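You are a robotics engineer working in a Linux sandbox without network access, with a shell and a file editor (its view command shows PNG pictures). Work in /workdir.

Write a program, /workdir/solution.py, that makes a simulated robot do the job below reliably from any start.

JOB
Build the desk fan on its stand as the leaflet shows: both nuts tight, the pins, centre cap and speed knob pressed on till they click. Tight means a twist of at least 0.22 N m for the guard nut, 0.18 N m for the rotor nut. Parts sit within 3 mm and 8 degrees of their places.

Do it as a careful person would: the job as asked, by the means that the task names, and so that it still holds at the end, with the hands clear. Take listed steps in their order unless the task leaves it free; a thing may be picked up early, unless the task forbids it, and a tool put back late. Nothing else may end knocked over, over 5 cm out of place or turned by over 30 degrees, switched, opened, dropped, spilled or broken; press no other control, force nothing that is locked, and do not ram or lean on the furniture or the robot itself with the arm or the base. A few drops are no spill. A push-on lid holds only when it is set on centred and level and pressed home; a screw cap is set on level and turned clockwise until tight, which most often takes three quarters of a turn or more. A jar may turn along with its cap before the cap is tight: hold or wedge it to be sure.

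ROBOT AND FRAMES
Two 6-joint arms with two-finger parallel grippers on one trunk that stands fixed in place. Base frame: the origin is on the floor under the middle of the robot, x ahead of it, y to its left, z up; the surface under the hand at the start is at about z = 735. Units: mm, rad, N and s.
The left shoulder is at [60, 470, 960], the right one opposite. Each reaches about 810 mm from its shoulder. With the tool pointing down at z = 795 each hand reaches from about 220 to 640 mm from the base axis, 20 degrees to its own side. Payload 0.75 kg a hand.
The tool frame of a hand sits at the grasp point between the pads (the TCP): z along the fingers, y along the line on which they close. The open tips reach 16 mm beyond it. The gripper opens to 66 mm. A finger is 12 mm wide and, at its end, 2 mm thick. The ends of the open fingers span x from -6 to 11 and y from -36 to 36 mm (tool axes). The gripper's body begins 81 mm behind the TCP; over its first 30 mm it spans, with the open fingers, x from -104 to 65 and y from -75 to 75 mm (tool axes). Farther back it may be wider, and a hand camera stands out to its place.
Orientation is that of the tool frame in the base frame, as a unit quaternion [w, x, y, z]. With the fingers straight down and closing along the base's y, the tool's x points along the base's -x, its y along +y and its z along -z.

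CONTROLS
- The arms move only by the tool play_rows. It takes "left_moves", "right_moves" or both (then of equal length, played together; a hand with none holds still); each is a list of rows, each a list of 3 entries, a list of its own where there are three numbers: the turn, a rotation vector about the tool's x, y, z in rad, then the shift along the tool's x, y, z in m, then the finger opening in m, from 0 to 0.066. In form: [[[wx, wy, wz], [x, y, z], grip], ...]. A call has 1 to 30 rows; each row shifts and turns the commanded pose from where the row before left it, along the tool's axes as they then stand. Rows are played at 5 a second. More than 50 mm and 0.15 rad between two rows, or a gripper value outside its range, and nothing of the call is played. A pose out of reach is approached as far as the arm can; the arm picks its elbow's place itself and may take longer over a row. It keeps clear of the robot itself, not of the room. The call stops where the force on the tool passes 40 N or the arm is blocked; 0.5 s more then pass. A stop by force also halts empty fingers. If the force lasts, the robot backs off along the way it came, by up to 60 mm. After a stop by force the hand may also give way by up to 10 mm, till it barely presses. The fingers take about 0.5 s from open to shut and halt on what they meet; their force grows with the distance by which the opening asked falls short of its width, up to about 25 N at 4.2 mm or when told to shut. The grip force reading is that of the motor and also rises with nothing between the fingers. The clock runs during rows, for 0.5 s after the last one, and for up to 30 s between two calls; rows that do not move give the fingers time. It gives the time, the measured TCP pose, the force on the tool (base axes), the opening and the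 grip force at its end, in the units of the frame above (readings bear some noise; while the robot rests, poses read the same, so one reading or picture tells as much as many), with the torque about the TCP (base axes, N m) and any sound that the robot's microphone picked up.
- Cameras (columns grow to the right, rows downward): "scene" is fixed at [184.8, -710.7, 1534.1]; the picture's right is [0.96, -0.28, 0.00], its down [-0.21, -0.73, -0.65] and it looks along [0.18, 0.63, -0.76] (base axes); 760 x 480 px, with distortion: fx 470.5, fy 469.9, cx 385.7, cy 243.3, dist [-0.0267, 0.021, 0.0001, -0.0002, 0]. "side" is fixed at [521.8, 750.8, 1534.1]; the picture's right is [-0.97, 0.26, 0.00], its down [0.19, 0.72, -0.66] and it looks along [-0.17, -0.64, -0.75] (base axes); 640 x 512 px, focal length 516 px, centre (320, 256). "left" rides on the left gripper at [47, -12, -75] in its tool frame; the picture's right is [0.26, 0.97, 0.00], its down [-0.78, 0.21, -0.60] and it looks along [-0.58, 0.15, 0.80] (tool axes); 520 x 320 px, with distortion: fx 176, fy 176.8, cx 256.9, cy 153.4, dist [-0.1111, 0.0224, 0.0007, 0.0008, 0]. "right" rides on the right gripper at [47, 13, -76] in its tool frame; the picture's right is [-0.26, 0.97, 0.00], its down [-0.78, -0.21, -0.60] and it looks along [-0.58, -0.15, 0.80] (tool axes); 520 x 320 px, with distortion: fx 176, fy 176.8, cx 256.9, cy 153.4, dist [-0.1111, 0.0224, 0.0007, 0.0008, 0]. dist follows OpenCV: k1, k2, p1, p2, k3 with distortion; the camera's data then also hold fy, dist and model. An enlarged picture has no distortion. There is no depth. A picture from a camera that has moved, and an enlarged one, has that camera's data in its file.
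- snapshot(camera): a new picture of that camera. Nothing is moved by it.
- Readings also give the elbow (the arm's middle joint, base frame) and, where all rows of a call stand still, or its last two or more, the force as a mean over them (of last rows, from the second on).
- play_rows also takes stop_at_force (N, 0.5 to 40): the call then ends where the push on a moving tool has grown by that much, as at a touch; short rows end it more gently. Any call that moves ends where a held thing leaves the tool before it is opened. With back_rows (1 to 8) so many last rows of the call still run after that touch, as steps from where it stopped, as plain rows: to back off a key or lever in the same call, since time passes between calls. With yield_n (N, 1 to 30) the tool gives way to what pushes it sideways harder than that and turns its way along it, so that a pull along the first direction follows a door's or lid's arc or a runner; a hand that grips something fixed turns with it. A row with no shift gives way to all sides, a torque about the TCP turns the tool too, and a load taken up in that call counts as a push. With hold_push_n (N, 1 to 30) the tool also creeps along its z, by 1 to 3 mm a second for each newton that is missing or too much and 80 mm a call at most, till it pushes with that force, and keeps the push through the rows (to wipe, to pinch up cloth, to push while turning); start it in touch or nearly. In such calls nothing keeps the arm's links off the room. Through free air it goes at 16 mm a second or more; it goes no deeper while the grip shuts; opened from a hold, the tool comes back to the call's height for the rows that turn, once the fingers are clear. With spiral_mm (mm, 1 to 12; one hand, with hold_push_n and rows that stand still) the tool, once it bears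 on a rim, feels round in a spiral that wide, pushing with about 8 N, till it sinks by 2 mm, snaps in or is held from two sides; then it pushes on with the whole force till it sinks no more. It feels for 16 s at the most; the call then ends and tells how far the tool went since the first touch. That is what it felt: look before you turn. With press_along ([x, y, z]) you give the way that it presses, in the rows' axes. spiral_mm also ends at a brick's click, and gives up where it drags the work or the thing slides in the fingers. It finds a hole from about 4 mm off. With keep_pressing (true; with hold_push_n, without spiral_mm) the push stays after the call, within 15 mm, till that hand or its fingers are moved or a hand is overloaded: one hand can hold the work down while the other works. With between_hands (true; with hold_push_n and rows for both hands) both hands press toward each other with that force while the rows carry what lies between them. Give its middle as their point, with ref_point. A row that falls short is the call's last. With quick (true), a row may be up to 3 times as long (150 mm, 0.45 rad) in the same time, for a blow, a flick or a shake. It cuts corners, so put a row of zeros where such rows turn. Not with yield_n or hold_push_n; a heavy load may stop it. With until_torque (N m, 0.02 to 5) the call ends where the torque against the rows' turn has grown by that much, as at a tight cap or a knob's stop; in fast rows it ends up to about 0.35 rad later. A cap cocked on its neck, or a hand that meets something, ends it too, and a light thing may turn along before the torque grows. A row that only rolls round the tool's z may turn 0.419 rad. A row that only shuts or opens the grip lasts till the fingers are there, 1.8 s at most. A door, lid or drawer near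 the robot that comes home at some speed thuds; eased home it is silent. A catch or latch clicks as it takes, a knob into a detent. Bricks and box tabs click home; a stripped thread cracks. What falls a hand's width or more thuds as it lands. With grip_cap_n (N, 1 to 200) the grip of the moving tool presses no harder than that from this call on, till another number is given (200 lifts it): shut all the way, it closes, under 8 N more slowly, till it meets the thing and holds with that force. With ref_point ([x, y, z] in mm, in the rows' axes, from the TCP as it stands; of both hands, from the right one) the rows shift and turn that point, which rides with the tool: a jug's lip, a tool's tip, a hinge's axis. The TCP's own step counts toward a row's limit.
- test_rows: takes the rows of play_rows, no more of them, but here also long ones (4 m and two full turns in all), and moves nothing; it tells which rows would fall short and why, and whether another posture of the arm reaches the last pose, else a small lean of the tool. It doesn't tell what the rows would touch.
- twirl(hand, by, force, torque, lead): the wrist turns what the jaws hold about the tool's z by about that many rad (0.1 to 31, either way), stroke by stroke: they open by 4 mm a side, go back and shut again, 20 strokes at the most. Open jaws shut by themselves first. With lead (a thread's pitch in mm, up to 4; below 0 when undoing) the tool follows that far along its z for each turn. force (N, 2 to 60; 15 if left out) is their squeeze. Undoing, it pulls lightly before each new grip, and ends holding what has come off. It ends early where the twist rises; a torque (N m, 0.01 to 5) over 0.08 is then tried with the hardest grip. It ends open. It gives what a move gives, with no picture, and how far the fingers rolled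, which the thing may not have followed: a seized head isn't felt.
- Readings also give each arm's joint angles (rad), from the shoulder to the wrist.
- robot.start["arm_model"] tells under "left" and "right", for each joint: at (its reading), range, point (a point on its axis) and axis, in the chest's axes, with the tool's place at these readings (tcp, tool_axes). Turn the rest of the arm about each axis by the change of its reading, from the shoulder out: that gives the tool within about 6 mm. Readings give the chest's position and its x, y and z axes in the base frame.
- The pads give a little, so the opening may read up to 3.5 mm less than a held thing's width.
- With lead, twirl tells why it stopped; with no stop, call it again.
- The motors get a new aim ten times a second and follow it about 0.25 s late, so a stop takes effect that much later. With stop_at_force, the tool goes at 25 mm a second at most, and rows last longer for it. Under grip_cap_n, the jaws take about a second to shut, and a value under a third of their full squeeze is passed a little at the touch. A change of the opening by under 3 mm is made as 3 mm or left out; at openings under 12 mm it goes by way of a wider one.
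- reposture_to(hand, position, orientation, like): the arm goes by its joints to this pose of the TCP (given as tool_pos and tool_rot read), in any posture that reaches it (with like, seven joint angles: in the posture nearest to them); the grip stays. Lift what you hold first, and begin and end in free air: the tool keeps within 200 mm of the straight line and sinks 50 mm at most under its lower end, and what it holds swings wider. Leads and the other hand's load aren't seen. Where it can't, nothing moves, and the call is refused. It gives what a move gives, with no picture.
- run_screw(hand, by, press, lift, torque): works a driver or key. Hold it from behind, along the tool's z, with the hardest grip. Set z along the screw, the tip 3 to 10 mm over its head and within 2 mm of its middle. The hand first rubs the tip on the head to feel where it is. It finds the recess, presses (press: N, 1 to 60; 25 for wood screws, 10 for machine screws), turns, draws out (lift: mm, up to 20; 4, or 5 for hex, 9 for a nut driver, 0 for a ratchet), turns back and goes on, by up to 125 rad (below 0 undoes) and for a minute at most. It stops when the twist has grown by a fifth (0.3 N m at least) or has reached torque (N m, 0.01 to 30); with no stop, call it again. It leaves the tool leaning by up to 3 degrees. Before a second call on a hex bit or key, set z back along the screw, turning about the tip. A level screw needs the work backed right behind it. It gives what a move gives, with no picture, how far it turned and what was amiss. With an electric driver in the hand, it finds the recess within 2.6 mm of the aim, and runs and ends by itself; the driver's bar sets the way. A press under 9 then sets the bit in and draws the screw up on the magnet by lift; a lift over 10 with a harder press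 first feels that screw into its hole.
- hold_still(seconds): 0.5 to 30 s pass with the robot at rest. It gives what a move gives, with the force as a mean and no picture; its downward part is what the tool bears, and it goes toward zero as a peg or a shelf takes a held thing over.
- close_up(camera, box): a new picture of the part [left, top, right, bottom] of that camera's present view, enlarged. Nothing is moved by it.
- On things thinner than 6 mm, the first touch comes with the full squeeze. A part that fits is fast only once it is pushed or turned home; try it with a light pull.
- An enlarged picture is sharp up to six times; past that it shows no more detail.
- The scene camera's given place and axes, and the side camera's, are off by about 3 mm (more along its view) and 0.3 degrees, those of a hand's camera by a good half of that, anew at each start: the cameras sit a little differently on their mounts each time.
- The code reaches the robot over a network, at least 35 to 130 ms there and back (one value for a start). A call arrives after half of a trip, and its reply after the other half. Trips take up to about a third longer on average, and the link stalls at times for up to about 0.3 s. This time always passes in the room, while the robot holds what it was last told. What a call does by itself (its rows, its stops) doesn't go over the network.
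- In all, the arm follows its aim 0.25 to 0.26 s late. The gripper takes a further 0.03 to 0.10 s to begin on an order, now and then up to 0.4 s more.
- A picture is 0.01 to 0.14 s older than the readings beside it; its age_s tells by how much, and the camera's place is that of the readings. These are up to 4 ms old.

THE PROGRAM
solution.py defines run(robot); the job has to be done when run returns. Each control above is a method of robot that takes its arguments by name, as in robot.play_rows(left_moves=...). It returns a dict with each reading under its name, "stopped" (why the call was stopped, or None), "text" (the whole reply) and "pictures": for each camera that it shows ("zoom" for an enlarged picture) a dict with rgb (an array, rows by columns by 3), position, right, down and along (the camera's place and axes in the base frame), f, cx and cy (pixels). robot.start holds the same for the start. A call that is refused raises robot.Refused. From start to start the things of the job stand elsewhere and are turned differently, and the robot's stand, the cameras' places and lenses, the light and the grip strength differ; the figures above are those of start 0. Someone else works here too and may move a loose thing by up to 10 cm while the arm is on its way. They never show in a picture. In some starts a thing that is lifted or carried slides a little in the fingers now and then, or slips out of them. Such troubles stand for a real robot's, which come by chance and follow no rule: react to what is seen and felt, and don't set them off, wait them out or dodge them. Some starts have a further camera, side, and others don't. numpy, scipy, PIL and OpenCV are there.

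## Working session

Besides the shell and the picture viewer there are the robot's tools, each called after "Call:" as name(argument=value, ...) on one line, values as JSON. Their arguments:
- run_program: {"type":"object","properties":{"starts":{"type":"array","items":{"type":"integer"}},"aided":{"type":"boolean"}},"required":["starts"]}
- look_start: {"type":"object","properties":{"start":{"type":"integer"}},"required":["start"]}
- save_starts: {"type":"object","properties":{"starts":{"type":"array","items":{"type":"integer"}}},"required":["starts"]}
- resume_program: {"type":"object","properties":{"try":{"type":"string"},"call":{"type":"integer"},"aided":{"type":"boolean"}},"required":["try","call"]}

Start 0 reads:
time: 0.0
left_tool_pos: [306.4, 176.6, 1081.6]
left_tool_rot: [-0.005, 0.001, 1.0, 0.006]
left_force: [0.7, 0.4, 0.9]
left_torque: [-0.04, -0.02, -0.01]
left_grip_width: 66.1
left_gripper_force: 0.1
left_joint angles: [0.873, 0.096, 0.0, 1.381, 0.0, 1.681, 0.869]
left_elbow: [116.0, 402.9, 1253.0]
right_tool_pos: [336.1, -106.7, 1022.2]
right_tool_rot: [-0.004, -0.003, 1.0, -0.005]
right_force: [0.2, -0.1, 0.3]
right_torque: [0.03, -0.01, 0.01]
right_grip_width: 66.1
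right_gripper_force: 0.2
right_joint angles: [0.92, 0.351, 0.0, 1.216, 0.002, 1.588, 0.915]
right_elbow: [157.1, -342.9, 1220.8]
chest position: [-0.1, -0.2, 959.9]
chest axes: [[1.0, 0.0004, 0.0], [-0.0004, 1.0, 0.0], [0.0, 0.0, 1.0]]
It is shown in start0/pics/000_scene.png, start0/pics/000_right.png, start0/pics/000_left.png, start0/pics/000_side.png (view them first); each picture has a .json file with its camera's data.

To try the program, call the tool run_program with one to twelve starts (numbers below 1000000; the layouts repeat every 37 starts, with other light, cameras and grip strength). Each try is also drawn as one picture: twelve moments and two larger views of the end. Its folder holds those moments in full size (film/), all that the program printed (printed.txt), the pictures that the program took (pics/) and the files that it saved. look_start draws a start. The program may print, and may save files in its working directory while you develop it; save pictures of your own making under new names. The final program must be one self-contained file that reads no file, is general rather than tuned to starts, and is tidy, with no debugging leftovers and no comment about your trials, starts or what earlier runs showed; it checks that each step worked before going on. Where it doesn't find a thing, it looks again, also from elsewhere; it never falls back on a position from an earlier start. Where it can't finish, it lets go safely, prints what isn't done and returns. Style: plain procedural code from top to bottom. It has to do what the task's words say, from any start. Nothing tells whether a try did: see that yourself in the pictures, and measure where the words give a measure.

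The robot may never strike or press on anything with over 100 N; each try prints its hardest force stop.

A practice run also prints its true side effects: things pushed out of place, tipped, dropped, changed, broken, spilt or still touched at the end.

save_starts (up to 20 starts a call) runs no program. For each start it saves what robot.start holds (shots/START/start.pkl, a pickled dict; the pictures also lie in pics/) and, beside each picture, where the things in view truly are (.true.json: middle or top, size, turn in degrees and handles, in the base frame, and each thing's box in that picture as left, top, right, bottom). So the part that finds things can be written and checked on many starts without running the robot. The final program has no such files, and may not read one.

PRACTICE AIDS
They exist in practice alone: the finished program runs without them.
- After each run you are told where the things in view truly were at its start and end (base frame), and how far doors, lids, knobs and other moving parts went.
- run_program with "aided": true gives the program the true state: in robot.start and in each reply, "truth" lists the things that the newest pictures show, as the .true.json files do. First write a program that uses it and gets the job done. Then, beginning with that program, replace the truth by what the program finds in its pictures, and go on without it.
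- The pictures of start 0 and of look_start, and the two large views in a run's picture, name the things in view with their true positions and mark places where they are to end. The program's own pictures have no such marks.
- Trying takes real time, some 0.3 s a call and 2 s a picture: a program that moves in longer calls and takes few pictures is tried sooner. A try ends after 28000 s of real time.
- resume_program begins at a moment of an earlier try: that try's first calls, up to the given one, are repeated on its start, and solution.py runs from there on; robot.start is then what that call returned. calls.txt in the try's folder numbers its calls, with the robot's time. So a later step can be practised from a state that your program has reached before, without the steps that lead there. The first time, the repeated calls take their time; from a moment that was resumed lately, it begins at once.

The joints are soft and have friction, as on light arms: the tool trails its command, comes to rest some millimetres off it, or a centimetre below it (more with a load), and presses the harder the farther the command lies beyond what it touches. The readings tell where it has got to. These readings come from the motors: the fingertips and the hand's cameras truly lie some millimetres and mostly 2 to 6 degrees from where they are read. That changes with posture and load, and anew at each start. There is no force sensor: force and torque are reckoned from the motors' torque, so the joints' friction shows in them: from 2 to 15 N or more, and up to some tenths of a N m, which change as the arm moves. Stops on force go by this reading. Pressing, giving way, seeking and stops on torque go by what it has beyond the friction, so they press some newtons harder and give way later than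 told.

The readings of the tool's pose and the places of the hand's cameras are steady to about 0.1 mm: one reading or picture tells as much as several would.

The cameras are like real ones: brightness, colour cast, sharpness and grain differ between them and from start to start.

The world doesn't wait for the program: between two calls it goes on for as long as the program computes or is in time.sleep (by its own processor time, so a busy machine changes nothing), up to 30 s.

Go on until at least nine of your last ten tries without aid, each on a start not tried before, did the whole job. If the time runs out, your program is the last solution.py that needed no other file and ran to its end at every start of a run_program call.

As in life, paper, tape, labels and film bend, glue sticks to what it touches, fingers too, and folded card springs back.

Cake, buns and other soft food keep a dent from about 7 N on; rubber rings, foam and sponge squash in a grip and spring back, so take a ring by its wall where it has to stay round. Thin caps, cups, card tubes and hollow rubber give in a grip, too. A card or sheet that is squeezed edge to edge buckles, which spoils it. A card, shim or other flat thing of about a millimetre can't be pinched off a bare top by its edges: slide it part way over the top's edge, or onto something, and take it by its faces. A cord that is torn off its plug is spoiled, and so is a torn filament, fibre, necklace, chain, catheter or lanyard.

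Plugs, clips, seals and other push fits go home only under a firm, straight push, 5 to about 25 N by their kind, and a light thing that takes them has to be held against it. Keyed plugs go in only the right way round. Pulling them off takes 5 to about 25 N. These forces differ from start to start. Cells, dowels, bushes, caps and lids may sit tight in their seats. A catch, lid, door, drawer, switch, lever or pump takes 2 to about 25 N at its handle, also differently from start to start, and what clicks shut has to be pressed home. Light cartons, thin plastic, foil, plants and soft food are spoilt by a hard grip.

```bash
cd /workdir; ls -laR . | head -60; cat start0/pics/*.json | head -150; nproc; free -g; python3 -c "import cv2, scipy, numpy; print(cv2.__version__, scipy.__version__, numpy.__version__)"
```

```text
.:
total 16
drwxr-xr-x  4 agent agent 4096 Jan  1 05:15 .
drwxr-xr-x 22 root  root  4096 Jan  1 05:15 ..
drwxr-xr-x  2 agent agent 4096 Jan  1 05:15 pics
drwxr-xr-x  3 agent agent 4096 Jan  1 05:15 start0

./pics:
total 8
drwxr-xr-x 2 agent agent 4096 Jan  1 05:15 .
drwxr-xr-x 4 agent agent 4096 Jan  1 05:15 ..

./start0:
total 12
drwxr-xr-x 3 agent agent 4096 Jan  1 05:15 .
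drwxr-xr-x 4 agent agent 4096 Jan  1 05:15 ..
drwxr-xr-x 2 agent agent 4096 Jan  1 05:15 pics

./start0/pics:
total 1332
drwxr-xr-x 2 agent agent   4096 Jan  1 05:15 .
drwxr-xr-x 3 agent agent   4096 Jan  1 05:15 ..
-rw-r--r-- 1 agent agent    273 Jan  1  1970 000_left.json
-rw-r--r-- 1 agent agent 225365 Jan  1  1970 000_left.png
-rw-r--r-- 1 agent agent    275 Jan  1  1970 000_right.json
-rw-r--r-- 1 agent agent 241067 Jan  1  1970 000_right.png
-rw-r--r-- 1 agent agent    273 Jan  1  1970 000_scene.json
-rw-r--r-- 1 agent agent 438379 Jan  1  1970 000_scene.png
-rw-r--r-- 1 agent agent    196 Jan  1  1970 000_side.json
-rw-r--r-- 1 agent agent 424209 Jan  1  1970 000_side.png
{"position": [259.4, 163.5, 1158.2], "right": [-0.2546, 0.9669, 0.0138], "down": [0.7809, 0.1973, 0.5926], "along": [0.5703, 0.1617, -0.8053], "f": 176.0, "cx": 256.9, "cy": 153.4, "fy": 176.8, "dist": [-0.1111, 0.0224, 0.0007, 0.0008, 0], "model": "radial", "age_s": 0.02}{"position": [290.7, -93.1, 1098.1], "right": [0.2504, 0.9681, -0.012], "down": [0.7815, -0.1948, 0.5927], "along": [0.5715, -0.1578, -0.8053], "f": 176.0, "cx": 256.9, "cy": 153.4, "fy": 176.8, "dist": [-0.1111, 0.0224, 0.0007, 0.0008, 0], "model": "radial", "age_s": 0.018}{"position": [184.8, -710.7, 1534.1], "right": [0.9611, -0.276, 0.0], "down": [-0.2091, -0.7282, -0.6527], "along": [0.1802, 0.6273, -0.7576], "f": 470.5, "cx": 385.7, "cy": 243.3, "fy": 469.9, "dist": [-0.0267, 0.021, 0.0001, -0.0002, 0], "model": "radial", "age_s": 0.05}{"position": [521.8, 750.8, 1534.1], "right": [-0.9668, 0.2557, 0.0], "down": [0.1913, 0.7235, -0.6633], "along": [-0.1696, -0.6412, -0.7484], "f": 516.1, "cx": 320.0, "cy": 256.0, "age_s": 0.088}2
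               total        used        free      shared  buff/cache   available
Mem:               3           0           3           0           0           3
Swap:              0           0           0
4.12.0 1.16.1 2.3.5
```

View /workdir/start0/pics/000_scene.png

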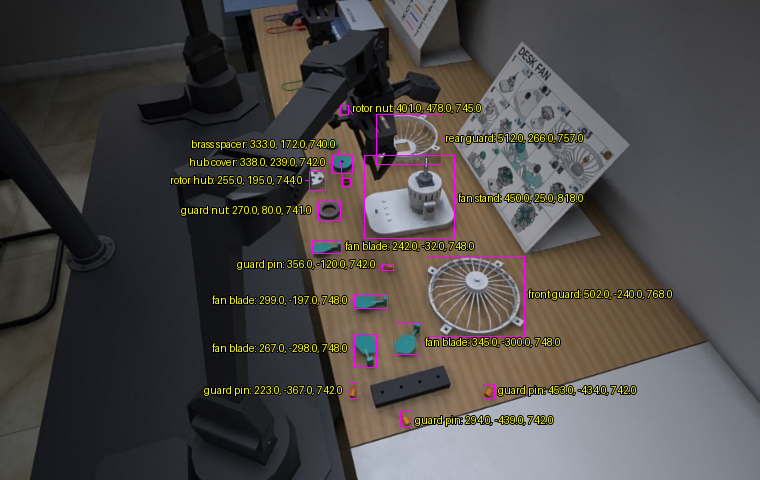

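View /workdir/start0/pics/000_right.png

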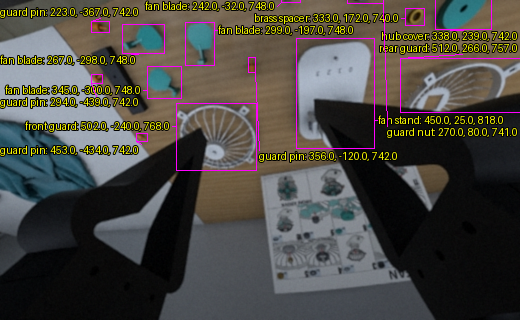

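View /workdir/start0/pics/000_left.png

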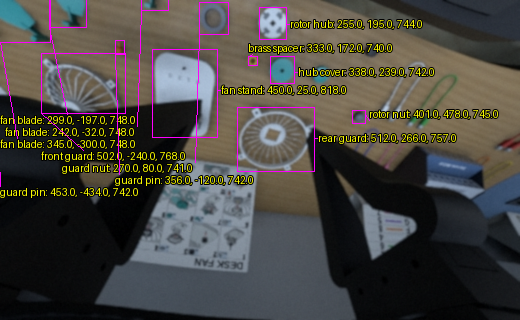

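View /workdir/start0/pics/000_side.png

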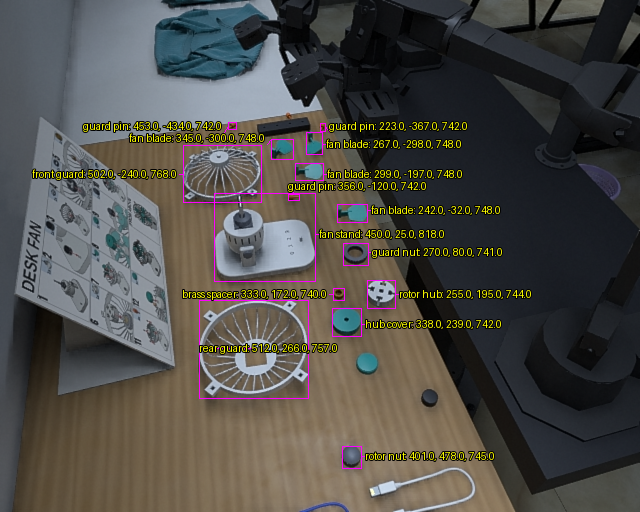

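Call:
save_starts(starts=[0,1,2,3,4,5,6,7,8,9,10,11,12,13,14,15,16,17,18,19])

```text
shots/0: start.pkl, pics/000_scene.true.json, pics/000_right.true.json, pics/000_left.true.json, pics/000_side.true.json
shots/1: start.pkl, pics/000_scene.true.json, pics/000_right.true.json, pics/000_left.true.json, pics/000_side.true.json
shots/2: start.pkl, pics/000_scene.true.json, pics/000_right.true.json, pics/000_left.true.json, pics/000_side.true.json
shots/3: start.pkl, pics/000_scene.true.json, pics/000_right.true.json, pics/000_left.true.json, pics/000_side.true.json
shots/4: start.pkl, pics/000_scene.true.json, pics/000_right.true.json, pics/000_left.true.json, pics/000_side.true.json
shots/5: start.pkl, pics/000_scene.true.json, pics/000_right.true.json, pics/000_left.true.json, pics/000_side.true.json
shots/6: start.pkl, pics/000_scene.true.json, pics/000_right.true.json, pics/000_left.true.json, pics/000_side.true.json
shots/7: start.pkl, pics/000_scene.true.json, pics/000_right.true.json, pics/000_left.true.json, pics/000_side.true.json
shots/8: start.pkl, pics/000_scene.true.json, pics/000_right.true.json, pics/000_left.true.json, pics/000_side.true.json
shots/9: start.pkl, pics/000_scene.true.json, pics/000_right.true.json, pics/000_left.true.json, pics/000_side.true.json
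shots/10: start.pkl, pics/000_scene.true.json, pics/000_right.true.json, pics/000_left.true.json, pics/000_side.true.json
shots/11: start.pkl, pics/000_scene.true.json, pics/000_right.true.json, pics/000_left.true.json, pics/000_side.true.json
shots/12: start.pkl, pics/000_scene.true.json, pics/000_right.true.json, pics/000_left.true.json, pics/000_side.true.json
shots/13: start.pkl, pics/000_scene.true.json, pics/000_right.true.json, pics/000_left.true.json, pics/000_side.true.json
shots/14: start.pkl, pics/000_scene.true.json, pics/000_right.true.json, pics/000_left.true.json, pics/000_side.true.json
shots/15: start.pkl, pics/000_scene.true.json, pics/000_right.true.json, pics/000_left.true.json, pics/000_side.true.json
shots/16: start.pkl, pics/000_scene.true.json, pics/000_right.true.json, pics/000_left.true.json, pics/000_side.true.json
shots/17: start.pkl, pics/000_scene.true.json, pics/000_right.true.json, pics/000_left.true.json, pics/000_side.true.json
shots/18: start.pkl, pics/000_scene.true.json, pics/000_right.true.json, pics/000_left.true.json, pics/000_side.true.json
shots/19: start.pkl, pics/000_scene.true.json, pics/000_right.true.json, pics/000_left.true.json, pics/000_side.true.json
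```

```bash
cd /workdir; cat > solution.py <<'EOF'
def run(robot):
    print(robot.start.keys())
    for k,v in robot.start.items():
        if k!='pictures': print(k, v)
    r = robot.close_up(camera="scene", box=[455,35,635,260])
    print(r['text'])
    for b in ([490,40,580,130],[540,80,630,170],[455,100,545,190],[500,150,590,250]):
        r = robot.close_up(camera="scene", box=b)
    for b in ([10,110,180,370],[10,110,110,240],[10,220,110,330],[70,160,180,280],[70,260,180,380]):
        r = robot.close_up(camera="side", box=b)
    print(r['text'])
    print([m for m in dir(robot) if not m.startswith('_')])
EOF
```

```text
(no output)
```

Call:
run_program(starts=[0], aided=true)

```text
start 0: the program ran to its end; ended at 1 s after 10 calls; force stops 0; side effects: none; picture: runs/002_start0/film.png
truly, at the start (base frame, mm): fan stand middle [450.0, 25.0, 818.0], turned -94.0 degrees; rear guard middle [512.0, 266.0, 757.0], turned -5.0 degrees; brass spacer middle [333.0, 172.0, 740.0], turned -119.0 degrees; rotor hub middle [255.0, 195.0, 744.0], turned -121.0 degrees; fan blade middle [299.0, -197.0, 748.0], turned 170.0 degrees; fan blade middle [242.0, -32.0, 748.0], turned 174.0 degrees; fan blade middle [267.0, -298.0, 748.0], turned 94.0 degrees; fan blade middle [345.0, -300.0, 748.0], turned -135.0 degrees; hub cover middle [338.0, 239.0, 742.0], turned 80.0 degrees; front guard middle [502.0, -240.0, 768.0], turned 81.0 degrees; guard nut middle [270.0, 80.0, 741.0], turned -67.0 degrees; rotor nut middle [401.0, 478.0, 745.0], turned -86.0 degrees; guard pin middle [356.0, -120.0, 742.0], turned -12.0 degrees; guard pin middle [294.0, -439.0, 742.0], turned -80.0 degrees; guard pin middle [223.0, -367.0, 742.0], turned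 -114.0 degrees; guard pin middle [453.0, -434.0, 742.0], turned -142.0 degrees
truly, at the end (base frame, mm): fan stand middle [450.0, 25.0, 818.0], turned -94.0 degrees; rear guard middle [512.0, 266.0, 757.0], turned -5.0 degrees; brass spacer middle [333.0, 172.0, 740.0], turned -119.0 degrees; rotor hub middle [255.0, 195.0, 744.0], turned -121.0 degrees; fan blade middle [299.0, -197.0, 748.0], turned 170.0 degrees; fan blade middle [242.0, -32.0, 748.0], turned 174.0 degrees; fan blade middle [267.0, -298.0, 748.0], turned 94.0 degrees; fan blade middle [345.0, -300.0, 748.0], turned -135.0 degrees; hub cover middle [338.0, 239.0, 742.0], turned 80.0 degrees; front guard middle [502.0, -240.0, 768.0], turned 81.0 degrees; guard nut middle [270.0, 80.0, 741.0], turned -67.0 degrees; rotor nut middle [401.0, 478.0, 745.0], turned -86.0 degrees; guard pin middle [356.0, -120.0, 742.0], turned -12.0 degrees; guard pin middle [294.0, -439.0, 742.0], turned -80.0 degrees; guard pin middle [223.0, -367.0, 742.0], turned -114.0 degrees; guard pin middle [453.0, -434.0, 742.0], turned -142.0 degrees
op_z': [735.0, 802.0]}, {'name': 'guard nut', 'centre': [270.0, 80.0, 741.0], 'size': [50.0, 50.0, 12.0], 'yaw': -67.0, 'tilt': 0, 'foot_top_z': [735.0, 747.0]}, {'name': 'rotor nut', 'centre': [401.0, 478.0, 745.0], 'size': [28.0, 28.0, 21.0], 'yaw': -86.0, 'tilt': 0, 'foot_top_z': [735.0, 756.0]}, {'name': 'guard pin', 'centre': [356.0, -120.0, 742.0], 'size': [13.0, 13.0, 26.0], 'yaw': -12.0, 'tilt': 91, 'foot_top_z': [735.0, 748.0]}, {'name': 'guard pin', 'centre': [294.0, -439.0, 742.0], 'size': [13.0, 13.0, 26.0], 'yaw': -80.0, 'tilt': 91, 'foot_top_z': [735.0, 748.0]}, {'name': 'guard pin', 'centre': [223.0, -367.0, 742.0], 'size': [13.0, 13.0, 26.0], 'yaw': -114.0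, 'tilt': 91, 'foot_top_z': [735.0, 748.0]}, {'name': 'guard pin', 'centre': [453.0, -434.0, 742.0], 'size': [13.0, 13.0, 26.0], 'yaw': -142.0, 'tilt': 91, 'foot_top_z': [735.0, 748.0]}]
arm_model {'left': {'at': [0.87197, 0.09512, 0.0, 1.38143, 0.00052, 1.68093, 0.86952], 'range': [[-3.05433, 3.05433], [-1.81514, 1.22173], [0.0, 0.0], [0.03491, 3.10669], [-3.05433, 3.05433], [-1.8326, 2.19911], [-3.05433, 3.05433]], 'point': [[60.0, 470.0, -48.0], [60.0, 470.0, 0.0], [60.0, 470.0, 0.0], [116.5, 402.8, 293.0], [244.6, 250.4, 311.8], [308.6, 174.1, 321.2], [307.5, 175.4, 216.5]], 'axis': [[0.0, 0.0, -1.0], [0.7656, 0.6433, 0.0], [0.0, 0.0, 0.0], [0.7656, 0.6433, 0.0], [-0.6405, 0.7622, -0.0941], [0.7656, 0.6433, -0.0006], [0.0107, -0.0118, 0.9999]], 'slides': [False, False, False, False, False, False, False], 'tcp': [306.5, 176.5, 121.5], 'tool_axes': [[-0.9999, 0.0017, 0.0099], [0.0018, 0.9999, 0.0118], [-0.0099, 0.0118, -0.9999]]}, 'right': {'at': [0.92014, 0.35116, 0.0, 1.21737, 0.00157, 1.58755, 0.91403], 'range': [[-3.05433, 3.05433], [-1.81514, 1.22173], [0.0, 0.0], [0.03491, 3.10669], [-3.05433, 3.05433], [-1.8326, 2.19911], [-3.05433, 3.05433]], 'point': [[60.0, -470.0, -48.1], [60.0, -470.0, 0.0], [60.0, -470.0, 0.0], [156.4, -343.4, 261.2], [277.5, -184.2, 261.6], [338.1, -104.7, 261.9], [337.0, -105.8, 157.1]], 'axis': [[0.0, 0.0, 1.0], [-0.7957, 0.6057, 0.0], [0.0, 0.0, 0.0], [-0.7957, 0.6057, 0.0], [0.6057, 0.7957, 0.0022], [-0.7957, 0.6057, 0.0015], [-0.01, -0.0106, -0.9999]], 'slides': [False, False, False, False, False, False, False], 'tcp': [336.2, -106.8, 62.1], 'tool_axes': [[-0.9999, -0.0053, 0.0093], [-0.0054, 0.9999, -0.0106], [-0.0092, -0.0106, -0.9999]]}}
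2.11 times; it has an f, cx and cy of its own
4.27 times; it has an f, cx and cy of its own
['Refused', 'start']
```

```bash
cd /workdir; ls -R runs | head -60; cat runs/002_start0/printed.txt | cut -c1-3000; cat runs/002_start0/calls.txt; cat shots/0/pics/000_side.true.json
```

```text
runs:
002_start0

runs/002_start0:
calls.txt
film
film.png
pics
printed.txt
solution.py

runs/002_start0/film:
00_0s.png
01_0s.png
02_0s.png
03_0s.png
04_0s.png
05_0s.png
06_1s.png
07_1s.png
08_1s.png
09_1s.png
10_1s.png
11_1s.png

runs/002_start0/pics:
000_left.json
000_left.png
000_right.json
000_right.png
000_scene.json
000_scene.png
000_side.json
000_side.png
001_zoom.json
001_zoom.png
002_zoom.json
002_zoom.png
003_zoom.json
003_zoom.png
004_zoom.json
004_zoom.png
005_zoom.json
005_zoom.png
006_zoom.json
006_zoom.png
007_zoom.json
007_zoom.png
008_zoom.json
008_zoom.png
009_zoom.json
009_zoom.png
010_zoom.json
010_zoom.png
dict_keys(['stopped', 'text', 'time', 'left_tool_pos', 'left_tool_rot', 'left_force', 'left_torque', 'left_grip_width', 'left_gripper_force', 'left_joint angles', 'left_elbow', 'right_tool_pos', 'right_tool_rot', 'right_force', 'right_torque', 'right_grip_width', 'right_gripper_force', 'right_joint angles', 'right_elbow', 'chest position', 'chest axes', 'truth', 'pictures', 'arm_model'])
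stopped None
text time: 0.0
left_tool_pos: [306.4, 176.6, 1081.6]
left_tool_rot: [-0.005, 0.001, 1.0, 0.006]
left_force: [0.7, 0.4, 0.9]
left_torque: [-0.04, -0.02, -0.01]
left_grip_width: 66.1
left_gripper_force: 0.1
left_joint angles: [0.873, 0.096, 0.0, 1.381, 0.0, 1.681, 0.869]
left_elbow: [116.0, 402.9, 1253.0]
right_tool_pos: [336.1, -106.7, 1022.2]
right_tool_rot: [-0.004, -0.003, 1.0, -0.005]
right_force: [0.2, -0.1, 0.3]
right_torque: [0.03, -0.01, 0.01]
right_grip_width: 66.1
right_gripper_force: 0.2
right_joint angles: [0.92, 0.351, 0.0, 1.216, 0.002, 1.588, 0.915]
right_elbow: [157.1, -342.9, 1220.8]
chest position: [-0.1, -0.2, 959.9]
chest axes: [[1.0, 0.0004, 0.0], [-0.0004, 1.0, 0.0], [0.0, 0.0, 1.0]]
time 0.0
left_tool_pos [306.4, 176.6, 1081.6]
left_tool_rot [-0.005, 0.001, 1.0, 0.006]
left_force [0.7, 0.4, 0.9]
left_torque [-0.04, -0.02, -0.01]
left_grip_width 66.1
left_gripper_force 0.1
left_joint angles [0.873, 0.096, 0.0, 1.381, 0.0, 1.681, 0.869]
left_elbow [116.0, 402.9, 1253.0]
right_tool_pos [336.1, -106.7, 1022.2]
right_tool_rot [-0.004, -0.003, 1.0, -0.005]
right_force [0.2, -0.1, 0.3]
right_torque [0.03, -0.01, 0.01]
right_grip_width 66.1
right_gripper_force 0.2
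right_joint angles [0.92, 0.351, 0.0, 1.216, 0.002, 1.588, 0.915]
right_elbow [157.1, -342.9, 1220.8]
chest position [-0.1, -0.2, 959.9]
chest axes [[1.0, 0.0004, 0.0], [-0.0004, 1.0, 0.0], [0.0, 0.0, 1.0]]
truth [{'name': 'fan stand', 'centre': [450.0, 25.0, 818.0], 'size': [136.0, 200.0, 167.0], 'yaw': -94.0, 'tilt': 0, 'foot_top_z': [735.0, 902.0]}, {'name': 'rear guard', 'centre': [512.0, 266.0, 757.0], 'size': [182.0, 182.0, 45.0], 'yaw': -5.0, 'tilt': 0, 'foot_top_z': [735.0, 779.0]}, {'name': 'brass spacer', 'centre': [333.0, 172.0, 740.0], 'size': [20.0, 20.0, 10.0], 'yaw': -119.0, 'tilt': 0, 'foot_top_z': [735.0, 745.0]}, {'name': 'rotor hub', 'centre': [255.0, 195.0, 744.0], 'size': [52.0, 52.0, 18.0], 'yaw': -121.0, 'tilt': 0, 'foot_top_z': [735.0, 753.0]}, {'name': 'fan blade', 'centre': [299.0, -197.0, 748.0], 'size': [64.0, 42.0, 26.0], 'yaw': 170.0, 'tilt': 0, 'foot_top_z': [735.0, 761.0]}, {'name': 'fan blade', 'centre': [242.0, -32.0, 748.0], 'size': [64.0, 42.0, 26.0], 'yaw': 174.0, 'tilt': 0, 'foot_top_z': [735.0, 761.0]}, {'name': 'fan blade', 'centre': [267.0, -298.0, 748.0], 'size': [64.0, 42.0, 26.0], 'yaw': 94.0, 'tilt': 0, 'foot_top_z': [735.0, 761.0]}, {'name': 'fan blade', 'centre': [345.0, -300.0, 748.0], 'size': [64.0, 42.0, 26.0], 'yaw': -135.0, 'tilt': 0, 'foot_top_z': [735.0, 761.0]}, {'name': 'hub cover', 'centre': [338.0, 239.0, 742.0], 'size': [52.0, 52.0, 15.0], 'yaw': 80.0, 'tilt': 0, 'foot_top_z': [735.0, 750.0]}, {'name': 'front guard', 'centre': [502.0, -240.0, 768.0], 'size': [182.0, 182.0, 67.0], 'yaw': 81.0, 'tilt': 0, 'foot_top_z': [735.0, 802.0]}, {'name': 'guard nut', 'centre': [270.0, 80.0, 741.0], 'size': [50.0, 50.0, 12.0], 'yaw': -67.0, 'tilt': 0, 'foot_top_z': [735.0, 747.0]}, {'name': 'rotor nut', 'centre': [401.0, 478.0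, 745.0], 'size': [28.0, 28.0, 21.0], 'yaw': -86.0, 'tilt': 0, 'foot_top_z': [735.0, 756.0]}, {'name': 'guard pin', 'centre': [356.0, -120.0, 742.0], 'size': [13.0, 13.0, 26.0], 'yaw': -12.0, 'tilt': 91, 'foot_top_z': [735.0, 748.0]}, {'name': 'guard pin', 'centre': [294.0, -439.0, 742.0], 'size': [13.0, 13.0, 26.0], 'yaw': -80.0, 'tilt': 91, 'foot_top_z': [735.0, 748.0]}, {'name': 'guard pin', 'centre': [223.0, -367.0, 742.0], 'size': [13.0, 13.0, 26.0], 'yaw': -114.0, 'tilt': 91, 'foot_top_z': [735.0, 748.0]}, {'name': 'guard pin', 'centre': [453.0, -434.0, 742.0], 'size': [13.0, 13.0, 26.0], 'yaw': -142.0, 'tilt': 91, 'foot_top_z': [735.0, 748.0]}]
arm_model {'left': {'at': [0.87197, 0.09512, 0.0, 1.38143, 0.00052, 1.68093, 0.86952], 'range': [[-3.05433, 3.05433], [-1.81514, 1.22173], [0.0, 0.0], [0.03491, 3.10669], [-3.05433, 3.05433], [-1.8326, 2.19911], [-3.05433, 3.05433]], 'point': [[60.0, 470.0, -48.0], [60.0, 470.0, 0.0], [60.0, 470.0, 0.0], [116.5, 402.8, 293.0], [244.6, 250.4, 311.8], [308.6, 174.1, 321.2], [307.5, 175.4, 216.5]], 'axis': [[0.0, 0.0, -1.0], [0.7656, 0.6433, 0.0], [0.0, 0.0, 0.0], [0.7656, 0.6433, 0.0], [-0.6405, 0.7622, -0.0941], [0.7656, 0.6433, -0.0006], [0.0107, -0.0118, 0.9999]], 'slides': [False, False, False, False, False, False, False], 'tcp': [306.5, 176.5, 121.5], 'tool_axes': [[-0.9999, 0.0017, 0.0099], [0.0018, 0.9999, 0.0118], [-0.0099, 0.0118, -0.9999]]}, 'right': {'at': [0.92014, 0.35116, 0.0, 1.21737, 0.00157, 1.58755, 0.91403], 'range': [[-3.05433, 3.05433], [-1.81514, 1.22173], [0.0, 0.0], [0.03491, 3.10669], [-3.05433, 3.05433], [-1.8326, 2.19911], [-3.05433, 3.05433]], 'point': [[60.0, -470.0, -48.1], [60.0, -470.0, 0.0], [60.0, -470.0, 0.0], [156.4, -343.4, 261.2], [277.5, -184.2, 261.6], [338.1, -104.7, 261.9], [337.0, -105.8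, 157.1]], 'axis': [[0.0, 0.0, 1.0], [-0.7957, 0.6057, 0.0], [0.0, 0.0, 0.0], [-0.7957, 0.6057, 0.0], [0.6057, 0.7957, 0.0022], [-0.7957, 0.6057, 0.0015], [-0.01, -0.0106, -0.9999]], 'slides': [False, False, False, False, False, False, False], 'tcp': [336.2, -106.8, 62.1], 'tool_axes': [[-0.9999, -0.0053, 0.0093], [-0.0054, 0.9999, -0.0106], [-0.0092, -0.0106, -0.9999]]}}
2.11 times; it has an f, cx and cy of its own
4.27 times; it has an f, cx and cy of its own
['Refused', 'start']
1 0.1 s close_up
2 0.3 s close_up
3 0.3 s close_up
4 0.4 s close_up
5 0.4 s close_up
6 0.5 s close_up
7 0.6 s close_up
8 0.6 s close_up
9 0.7 s close_up
10 0.7 s close_up
{"time_s": 0.0, "things": [{"name": "fan stand", "centre": [450.0, 25.0, 818.0], "size": [136.0, 200.0, 167.0], "yaw": -94.0, "tilt": 0, "foot_top_z": [735.0, 902.0], "box": [214, 193, 315, 281]}, {"name": "rear guard", "centre": [512.0, 266.0, 757.0], "size": [182.0, 182.0, 45.0], "yaw": -5.0, "tilt": 0, "foot_top_z": [735.0, 779.0], "box": [199, 300, 308, 398]}, {"name": "brass spacer", "centre": [333.0, 172.0, 740.0], "size": [20.0, 20.0, 10.0], "yaw": -119.0, "tilt": 0, "foot_top_z": [735.0, 745.0], "box": [333, 288, 344, 300]}, {"name": "rotor hub", "centre": [255.0, 195.0, 744.0], "size": [52.0, 52.0, 18.0], "yaw": -121.0, "tilt": 0, "foot_top_z": [735.0, 753.0], "box": [367, 280, 395, 308]}, {"name": "fan blade", "centre": [299.0, -197.0, 748.0], "size": [64.0, 42.0, 26.0], "yaw": 170.0, "tilt": 0, "foot_top_z": [735.0, 761.0], "box": [295, 163, 323, 180]}, {"name": "fan blade", "centre": [242.0, -32.0, 748.0], "size": [64.0, 42.0, 26.0], "yaw": 174.0, "tilt": 0, "foot_top_z": [735.0, 761.0], "box": [337, 204, 367, 222]}, {"name": "fan blade", "centre": [267.0, -298.0, 748.0], "size": [64.0, 42.0, 26.0], "yaw": 94.0,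 "tilt": 0, "foot_top_z": [735.0, 761.0], "box": [306, 132, 322, 154]}, {"name": "fan blade", "centre": [345.0, -300.0, 748.0], "size": [64.0, 42.0, 26.0], "yaw": -135.0, "tilt": 0, "foot_top_z": [735.0, 761.0], "box": [271, 139, 293, 159]}, {"name": "hub cover", "centre": [338.0, 239.0, 742.0], "size": [52.0, 52.0, 15.0], "yaw": 80.0, "tilt": 0, "foot_top_z": [735.0, 750.0], "box": [332, 308, 361, 336]}, {"name": "front guard", "centre": [502.0, -240.0, 768.0], "size": [182.0, 182.0, 67.0], "yaw": 81.0, "tilt": 0, "foot_top_z": [735.0, 802.0], "box": [183, 145, 261, 202]}, {"name": "guard nut", "centre": [270.0, 80.0, 741.0], "size": [50.0, 50.0, 12.0], "yaw": -67.0, "tilt": 0, "foot_top_z": [735.0, 747.0], "box": [343, 243, 368, 265]}, {"name": "rotor nut", "centre": [401.0, 478.0, 745.0], "size": [28.0, 28.0, 21.0], "yaw": -86.0, "tilt": 0, "foot_top_z": [735.0, 756.0], "box": [342, 446, 361, 468]}, {"name": "guard pin", "centre": [356.0, -120.0, 742.0], "size": [13.0, 13.0, 26.0], "yaw": -12.0, "tilt": 91, "foot_top_z": [735.0, 748.0], "box": [288, 194, 299, 200]}, {"name": "guard pin", "centre": [294.0, -439.0, 742.0], "size": [13.0, 13.0, 26.0], "yaw": -80.0, "tilt": 91, "foot_top_z": [735.0, 748.0]}, {"name": "guard pin", "centre": [223.0, -367.0, 742.0], "size": [13.0, 13.0, 26.0], "yaw": -114.0, "tilt": 91, "foot_top_z": [735.0, 748.0], "box": [320, 123, 325, 131]}, {"name": "guard pin", "centre": [453.0, -434.0, 742.0], "size": [13.0, 13.0, 26.0], "yaw": -142.0, "tilt": 91, "foot_top_z": [735.0, 748.0], "box": [228, 122, 236, 129]}]}
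```

View /workdir/runs/002_start0/film.png

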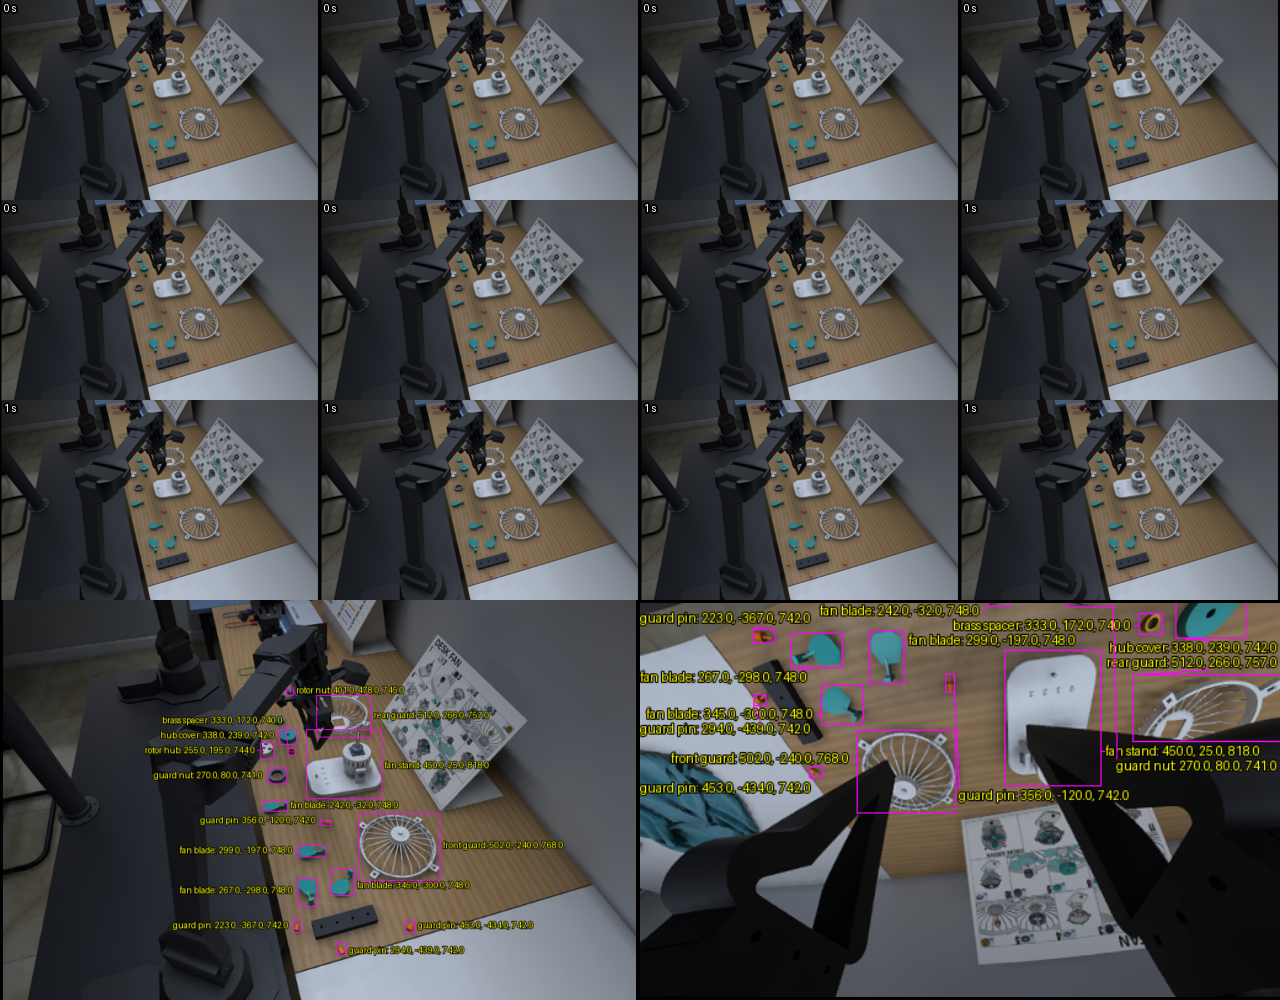

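View /workdir/runs/002_start0/pics/001_zoom.png

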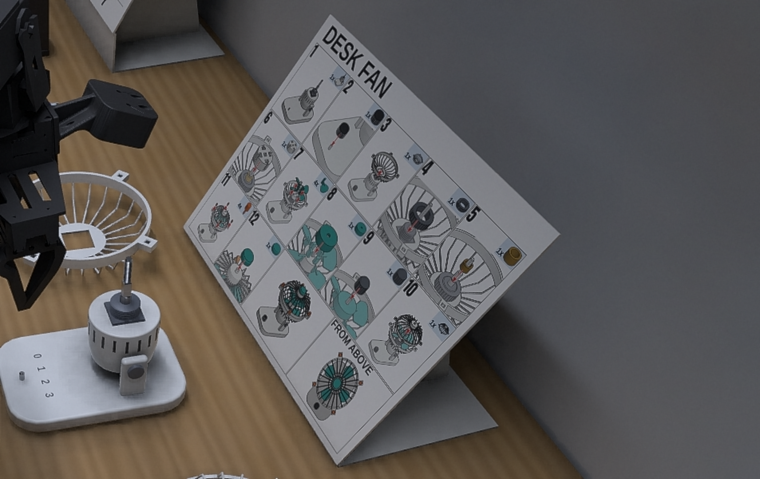

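View /workdir/runs/002_start0/pics/002_zoom.png

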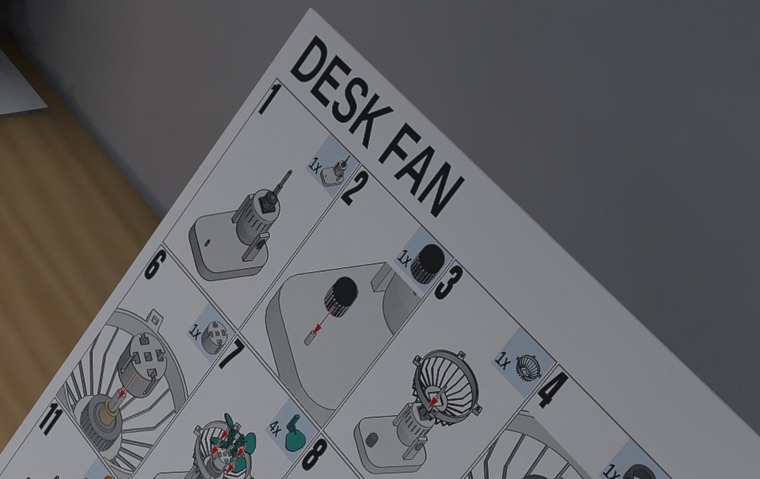

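```bash
cd /workdir; python3 -c "
from PIL import Image
import glob
for f in sorted(glob.glob('runs/002_start0/pics/*zoom.png')): print(f, Image.open(f).size, open(f[:-3]+'json').read())
"
```

```text
runs/002_start0/pics/001_zoom.png (760, 479) {"position": [184.8, -710.7, 1534.1], "right": [0.9611, -0.276, 0.0], "down": [-0.2091, -0.7282, -0.6527], "along": [0.1802, 0.6273, -0.7576], "f": 992.0, "cx": 41.7, "cy": 443.4, "age_s": 0.1}
runs/002_start0/pics/002_zoom.png (760, 479) {"position": [184.8, -710.7, 1534.1], "right": [0.9611, -0.276, 0.0], "down": [-0.2091, -0.7282, -0.6527], "along": [0.1802, 0.6273, -0.7576], "f": 2469.2, "cx": -408.2, "cy": 1075.9, "age_s": 0.054}
runs/002_start0/pics/003_zoom.png (760, 479) {"position": [184.8, -710.7, 1534.1], "right": [0.9611, -0.276, 0.0], "down": [-0.2091, -0.7282, -0.6527], "along": [0.1802, 0.6273, -0.7576], "f": 2473.7, "cx": -674.4, "cy": 866.1, "age_s": 0.047}
runs/002_start0/pics/004_zoom.png (760, 479) {"position": [184.8, -710.7, 1534.1], "right": [0.9611, -0.276, 0.0], "down": [-0.2091, -0.7282, -0.6527], "along": [0.1802, 0.6273, -0.7576], "f": 2482.7, "cx": -225.5, "cy": 761.0, "age_s": 0.107}
runs/002_start0/pics/005_zoom.png (760, 479) {"position": [184.8, -710.7, 1534.1], "right": [0.9611, -0.276, 0.0], "down": [-0.2091, -0.7282, -0.6527], "along": [0.1802, 0.6273, -0.7576], "f": 2238.9, "cx": -381.3, "cy": 446.7, "age_s": 0.091}
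runs/002_start0/pics/006_zoom.png (640, 512) {"position": [521.8, 750.8, 1534.1], "right": [-0.9668, 0.2557, 0.0], "down": [0.1913, 0.7235, -0.6633], "along": [-0.1696, -0.6412, -0.7484], "f": 1016.3, "cx": 630.2, "cy": 287.5, "age_s": 0.113}
runs/002_start0/pics/007_zoom.png (640, 512) {"position": [521.8, 750.8, 1534.1], "right": [-0.9668, 0.2557, 0.0], "down": [0.1913, 0.7235, -0.6633], "along": [-0.1696, -0.6412, -0.7484], "f": 2032.6, "cx": 1260.3, "cy": 575.0, "age_s": 0.106}
runs/002_start0/pics/008_zoom.png (640, 512) {"position": [521.8, 750.8, 1534.1], "right": [-0.9668, 0.2557, 0.0], "down": [0.1913, 0.7235, -0.6633], "along": [-0.1696, -0.6412, -0.7484], "f": 2402.1, "cx": 1489.5, "cy": 167.6, "age_s": 0.09}
runs/002_start0/pics/009_zoom.png (640, 512) {"position": [521.8, 750.8, 1534.1], "right": [-0.9668, 0.2557, 0.0], "down": [0.1913, 0.7235, -0.6633], "along": [-0.1696, -0.6412, -0.7484], "f": 2202.0, "cx": 1152.0, "cy": 409.6, "age_s": 0.083}
runs/002_start0/pics/010_zoom.png (640, 512) {"position": [521.8, 750.8, 1534.1], "right": [-0.9668, 0.2557, 0.0], "down": [0.1913, 0.7235, -0.6633], "along": [-0.1696, -0.6412, -0.7484], "f": 2202.0, "cx": 1152.0, "cy": -17.1, "age_s": 0.087}
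```

```bash
cd /workdir; cat > solution.py <<'EOF'
def run(robot):
    for y in range(35,260,60):
        for x in (455,545):
            robot.close_up(camera="scene", box=[x-10,y,x+110,y+76])
    for b in ([350,150,470,240],[420,250,530,345],[290,140,410,220],[340,280,460,370],[340,350,470,430]):
        robot.close_up(camera="scene", box=b)
    for b in ([210,185,320,285],[195,295,315,400],[315,235,410,340],[340,345,445,475],[265,115,370,225],[175,135,270,210]):
        robot.close_up(camera="side", box=b)
EOF
```

```text
(no output)
```

Call:
run_program(starts=[0], aided=true)

```text
start 0: the program ran to its end; ended at 1 s after 19 calls; force stops 0; side effects: none; picture: runs/003_start0/film.png
truly, at the start (base frame, mm): fan stand middle [450.0, 25.0, 818.0], turned -94.0 degrees; rear guard middle [512.0, 266.0, 757.0], turned -5.0 degrees; brass spacer middle [333.0, 172.0, 740.0], turned -119.0 degrees; rotor hub middle [255.0, 195.0, 744.0], turned -121.0 degrees; fan blade middle [299.0, -197.0, 748.0], turned 170.0 degrees; fan blade middle [242.0, -32.0, 748.0], turned 174.0 degrees; fan blade middle [267.0, -298.0, 748.0], turned 94.0 degrees; fan blade middle [345.0, -300.0, 748.0], turned -135.0 degrees; hub cover middle [338.0, 239.0, 742.0], turned 80.0 degrees; front guard middle [502.0, -240.0, 768.0], turned 81.0 degrees; guard nut middle [270.0, 80.0, 741.0], turned -67.0 degrees; rotor nut middle [401.0, 478.0, 745.0], turned -86.0 degrees; guard pin middle [356.0, -120.0, 742.0], turned -12.0 degrees; guard pin middle [294.0, -439.0, 742.0], turned -80.0 degrees; guard pin middle [223.0, -367.0, 742.0], turned -114.0 degrees; guard pin middle [453.0, -434.0, 742.0], turned -142.0 degrees
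truly, at the end (base frame, mm): fan stand middle [450.0, 25.0, 818.0], turned -94.0 degrees; rear guard middle [512.0, 266.0, 757.0], turned -5.0 degrees; brass spacer middle [333.0, 172.0, 740.0], turned -119.0 degrees; rotor hub middle [255.0, 195.0, 744.0], turned -121.0 degrees; fan blade middle [299.0, -197.0, 748.0], turned 170.0 degrees; fan blade middle [242.0, -32.0, 748.0], turned 174.0 degrees; fan blade middle [267.0, -298.0, 748.0], turned 94.0 degrees; fan blade middle [345.0, -300.0, 748.0], turned -135.0 degrees; hub cover middle [338.0, 239.0, 742.0], turned 80.0 degrees; front guard middle [502.0, -240.0, 768.0], turned 81.0 degrees; guard nut middle [270.0, 80.0, 741.0], turned -67.0 degrees; rotor nut middle [401.0, 478.0, 745.0], turned -86.0 degrees; guard pin middle [356.0, -120.0, 742.0], turned -12.0 degrees; guard pin middle [294.0, -439.0, 742.0], turned -80.0 degrees; guard pin middle [223.0, -367.0, 742.0], turned -114.0 degrees; guard pin middle [453.0, -434.0, 742.0], turned -142.0 degrees
```

```bash
cd /workdir; mkdir -p dev view; cat > dev/leaflet.py <<'EOF'
import cv2, json, numpy as np, glob
def load(p):
    d=json.load(open(p[:-3]+'json')); d['img']=cv2.imread(p); return d
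d=load('runs/002_start0/pics/001_zoom.png')
c=np.array([[331,14],[561,236],[339,465],[183,229]],float)
n=(c-[d['cx'],d['cy']])/d['f']
W,H=2100,1500
Hm=cv2.getPerspectiveTransform(np.float32([[0,0],[W,0],[W,H],[0,H]]),np.float32(n))
acc=np.zeros((H,W,3));ws=np.zeros((H,W,1))
for p in sorted(glob.glob('runs/003_start0/pics/00[1-8]_zoom.png'))+sorted(glob.glob('runs/002_start0/pics/00[2-5]_zoom.png')):
    d=load(p);K=np.array([[d['f'],0,d['cx']],[0,d['f'],d['cy']],[0,0,1]])
    im=cv2.warpPerspective(d['img'],K@Hm,(W,H),flags=cv2.WARP_INVERSE_MAP|cv2.INTER_CUBIC)
    m=cv2.warpPerspective(np.ones(d['img'].shape[:2],np.float32),K@Hm,(W,H),flags=cv2.WARP_INVERSE_MAP)>0.999
    m=cv2.erode(m.astype(np.uint8),np.ones((7,7)))
    acc+=im*m[...,None];ws+=m[...,None]
o=acc/np.maximum(ws,1)
o=np.clip(o*1.7,0,255).astype(np.uint8)
cv2.imwrite('view/leaflet.png',o)
cv2.imwrite('view/leaflet_a.png',o[120:1080,:1100]);cv2.imwrite('view/leaflet_b.png',o[120:1080,1000:]);cv2.imwrite('view/leaflet_c.png',o[1000:,:1800])
EOF
python3 dev/leaflet.py
```

```text
(no output)
```

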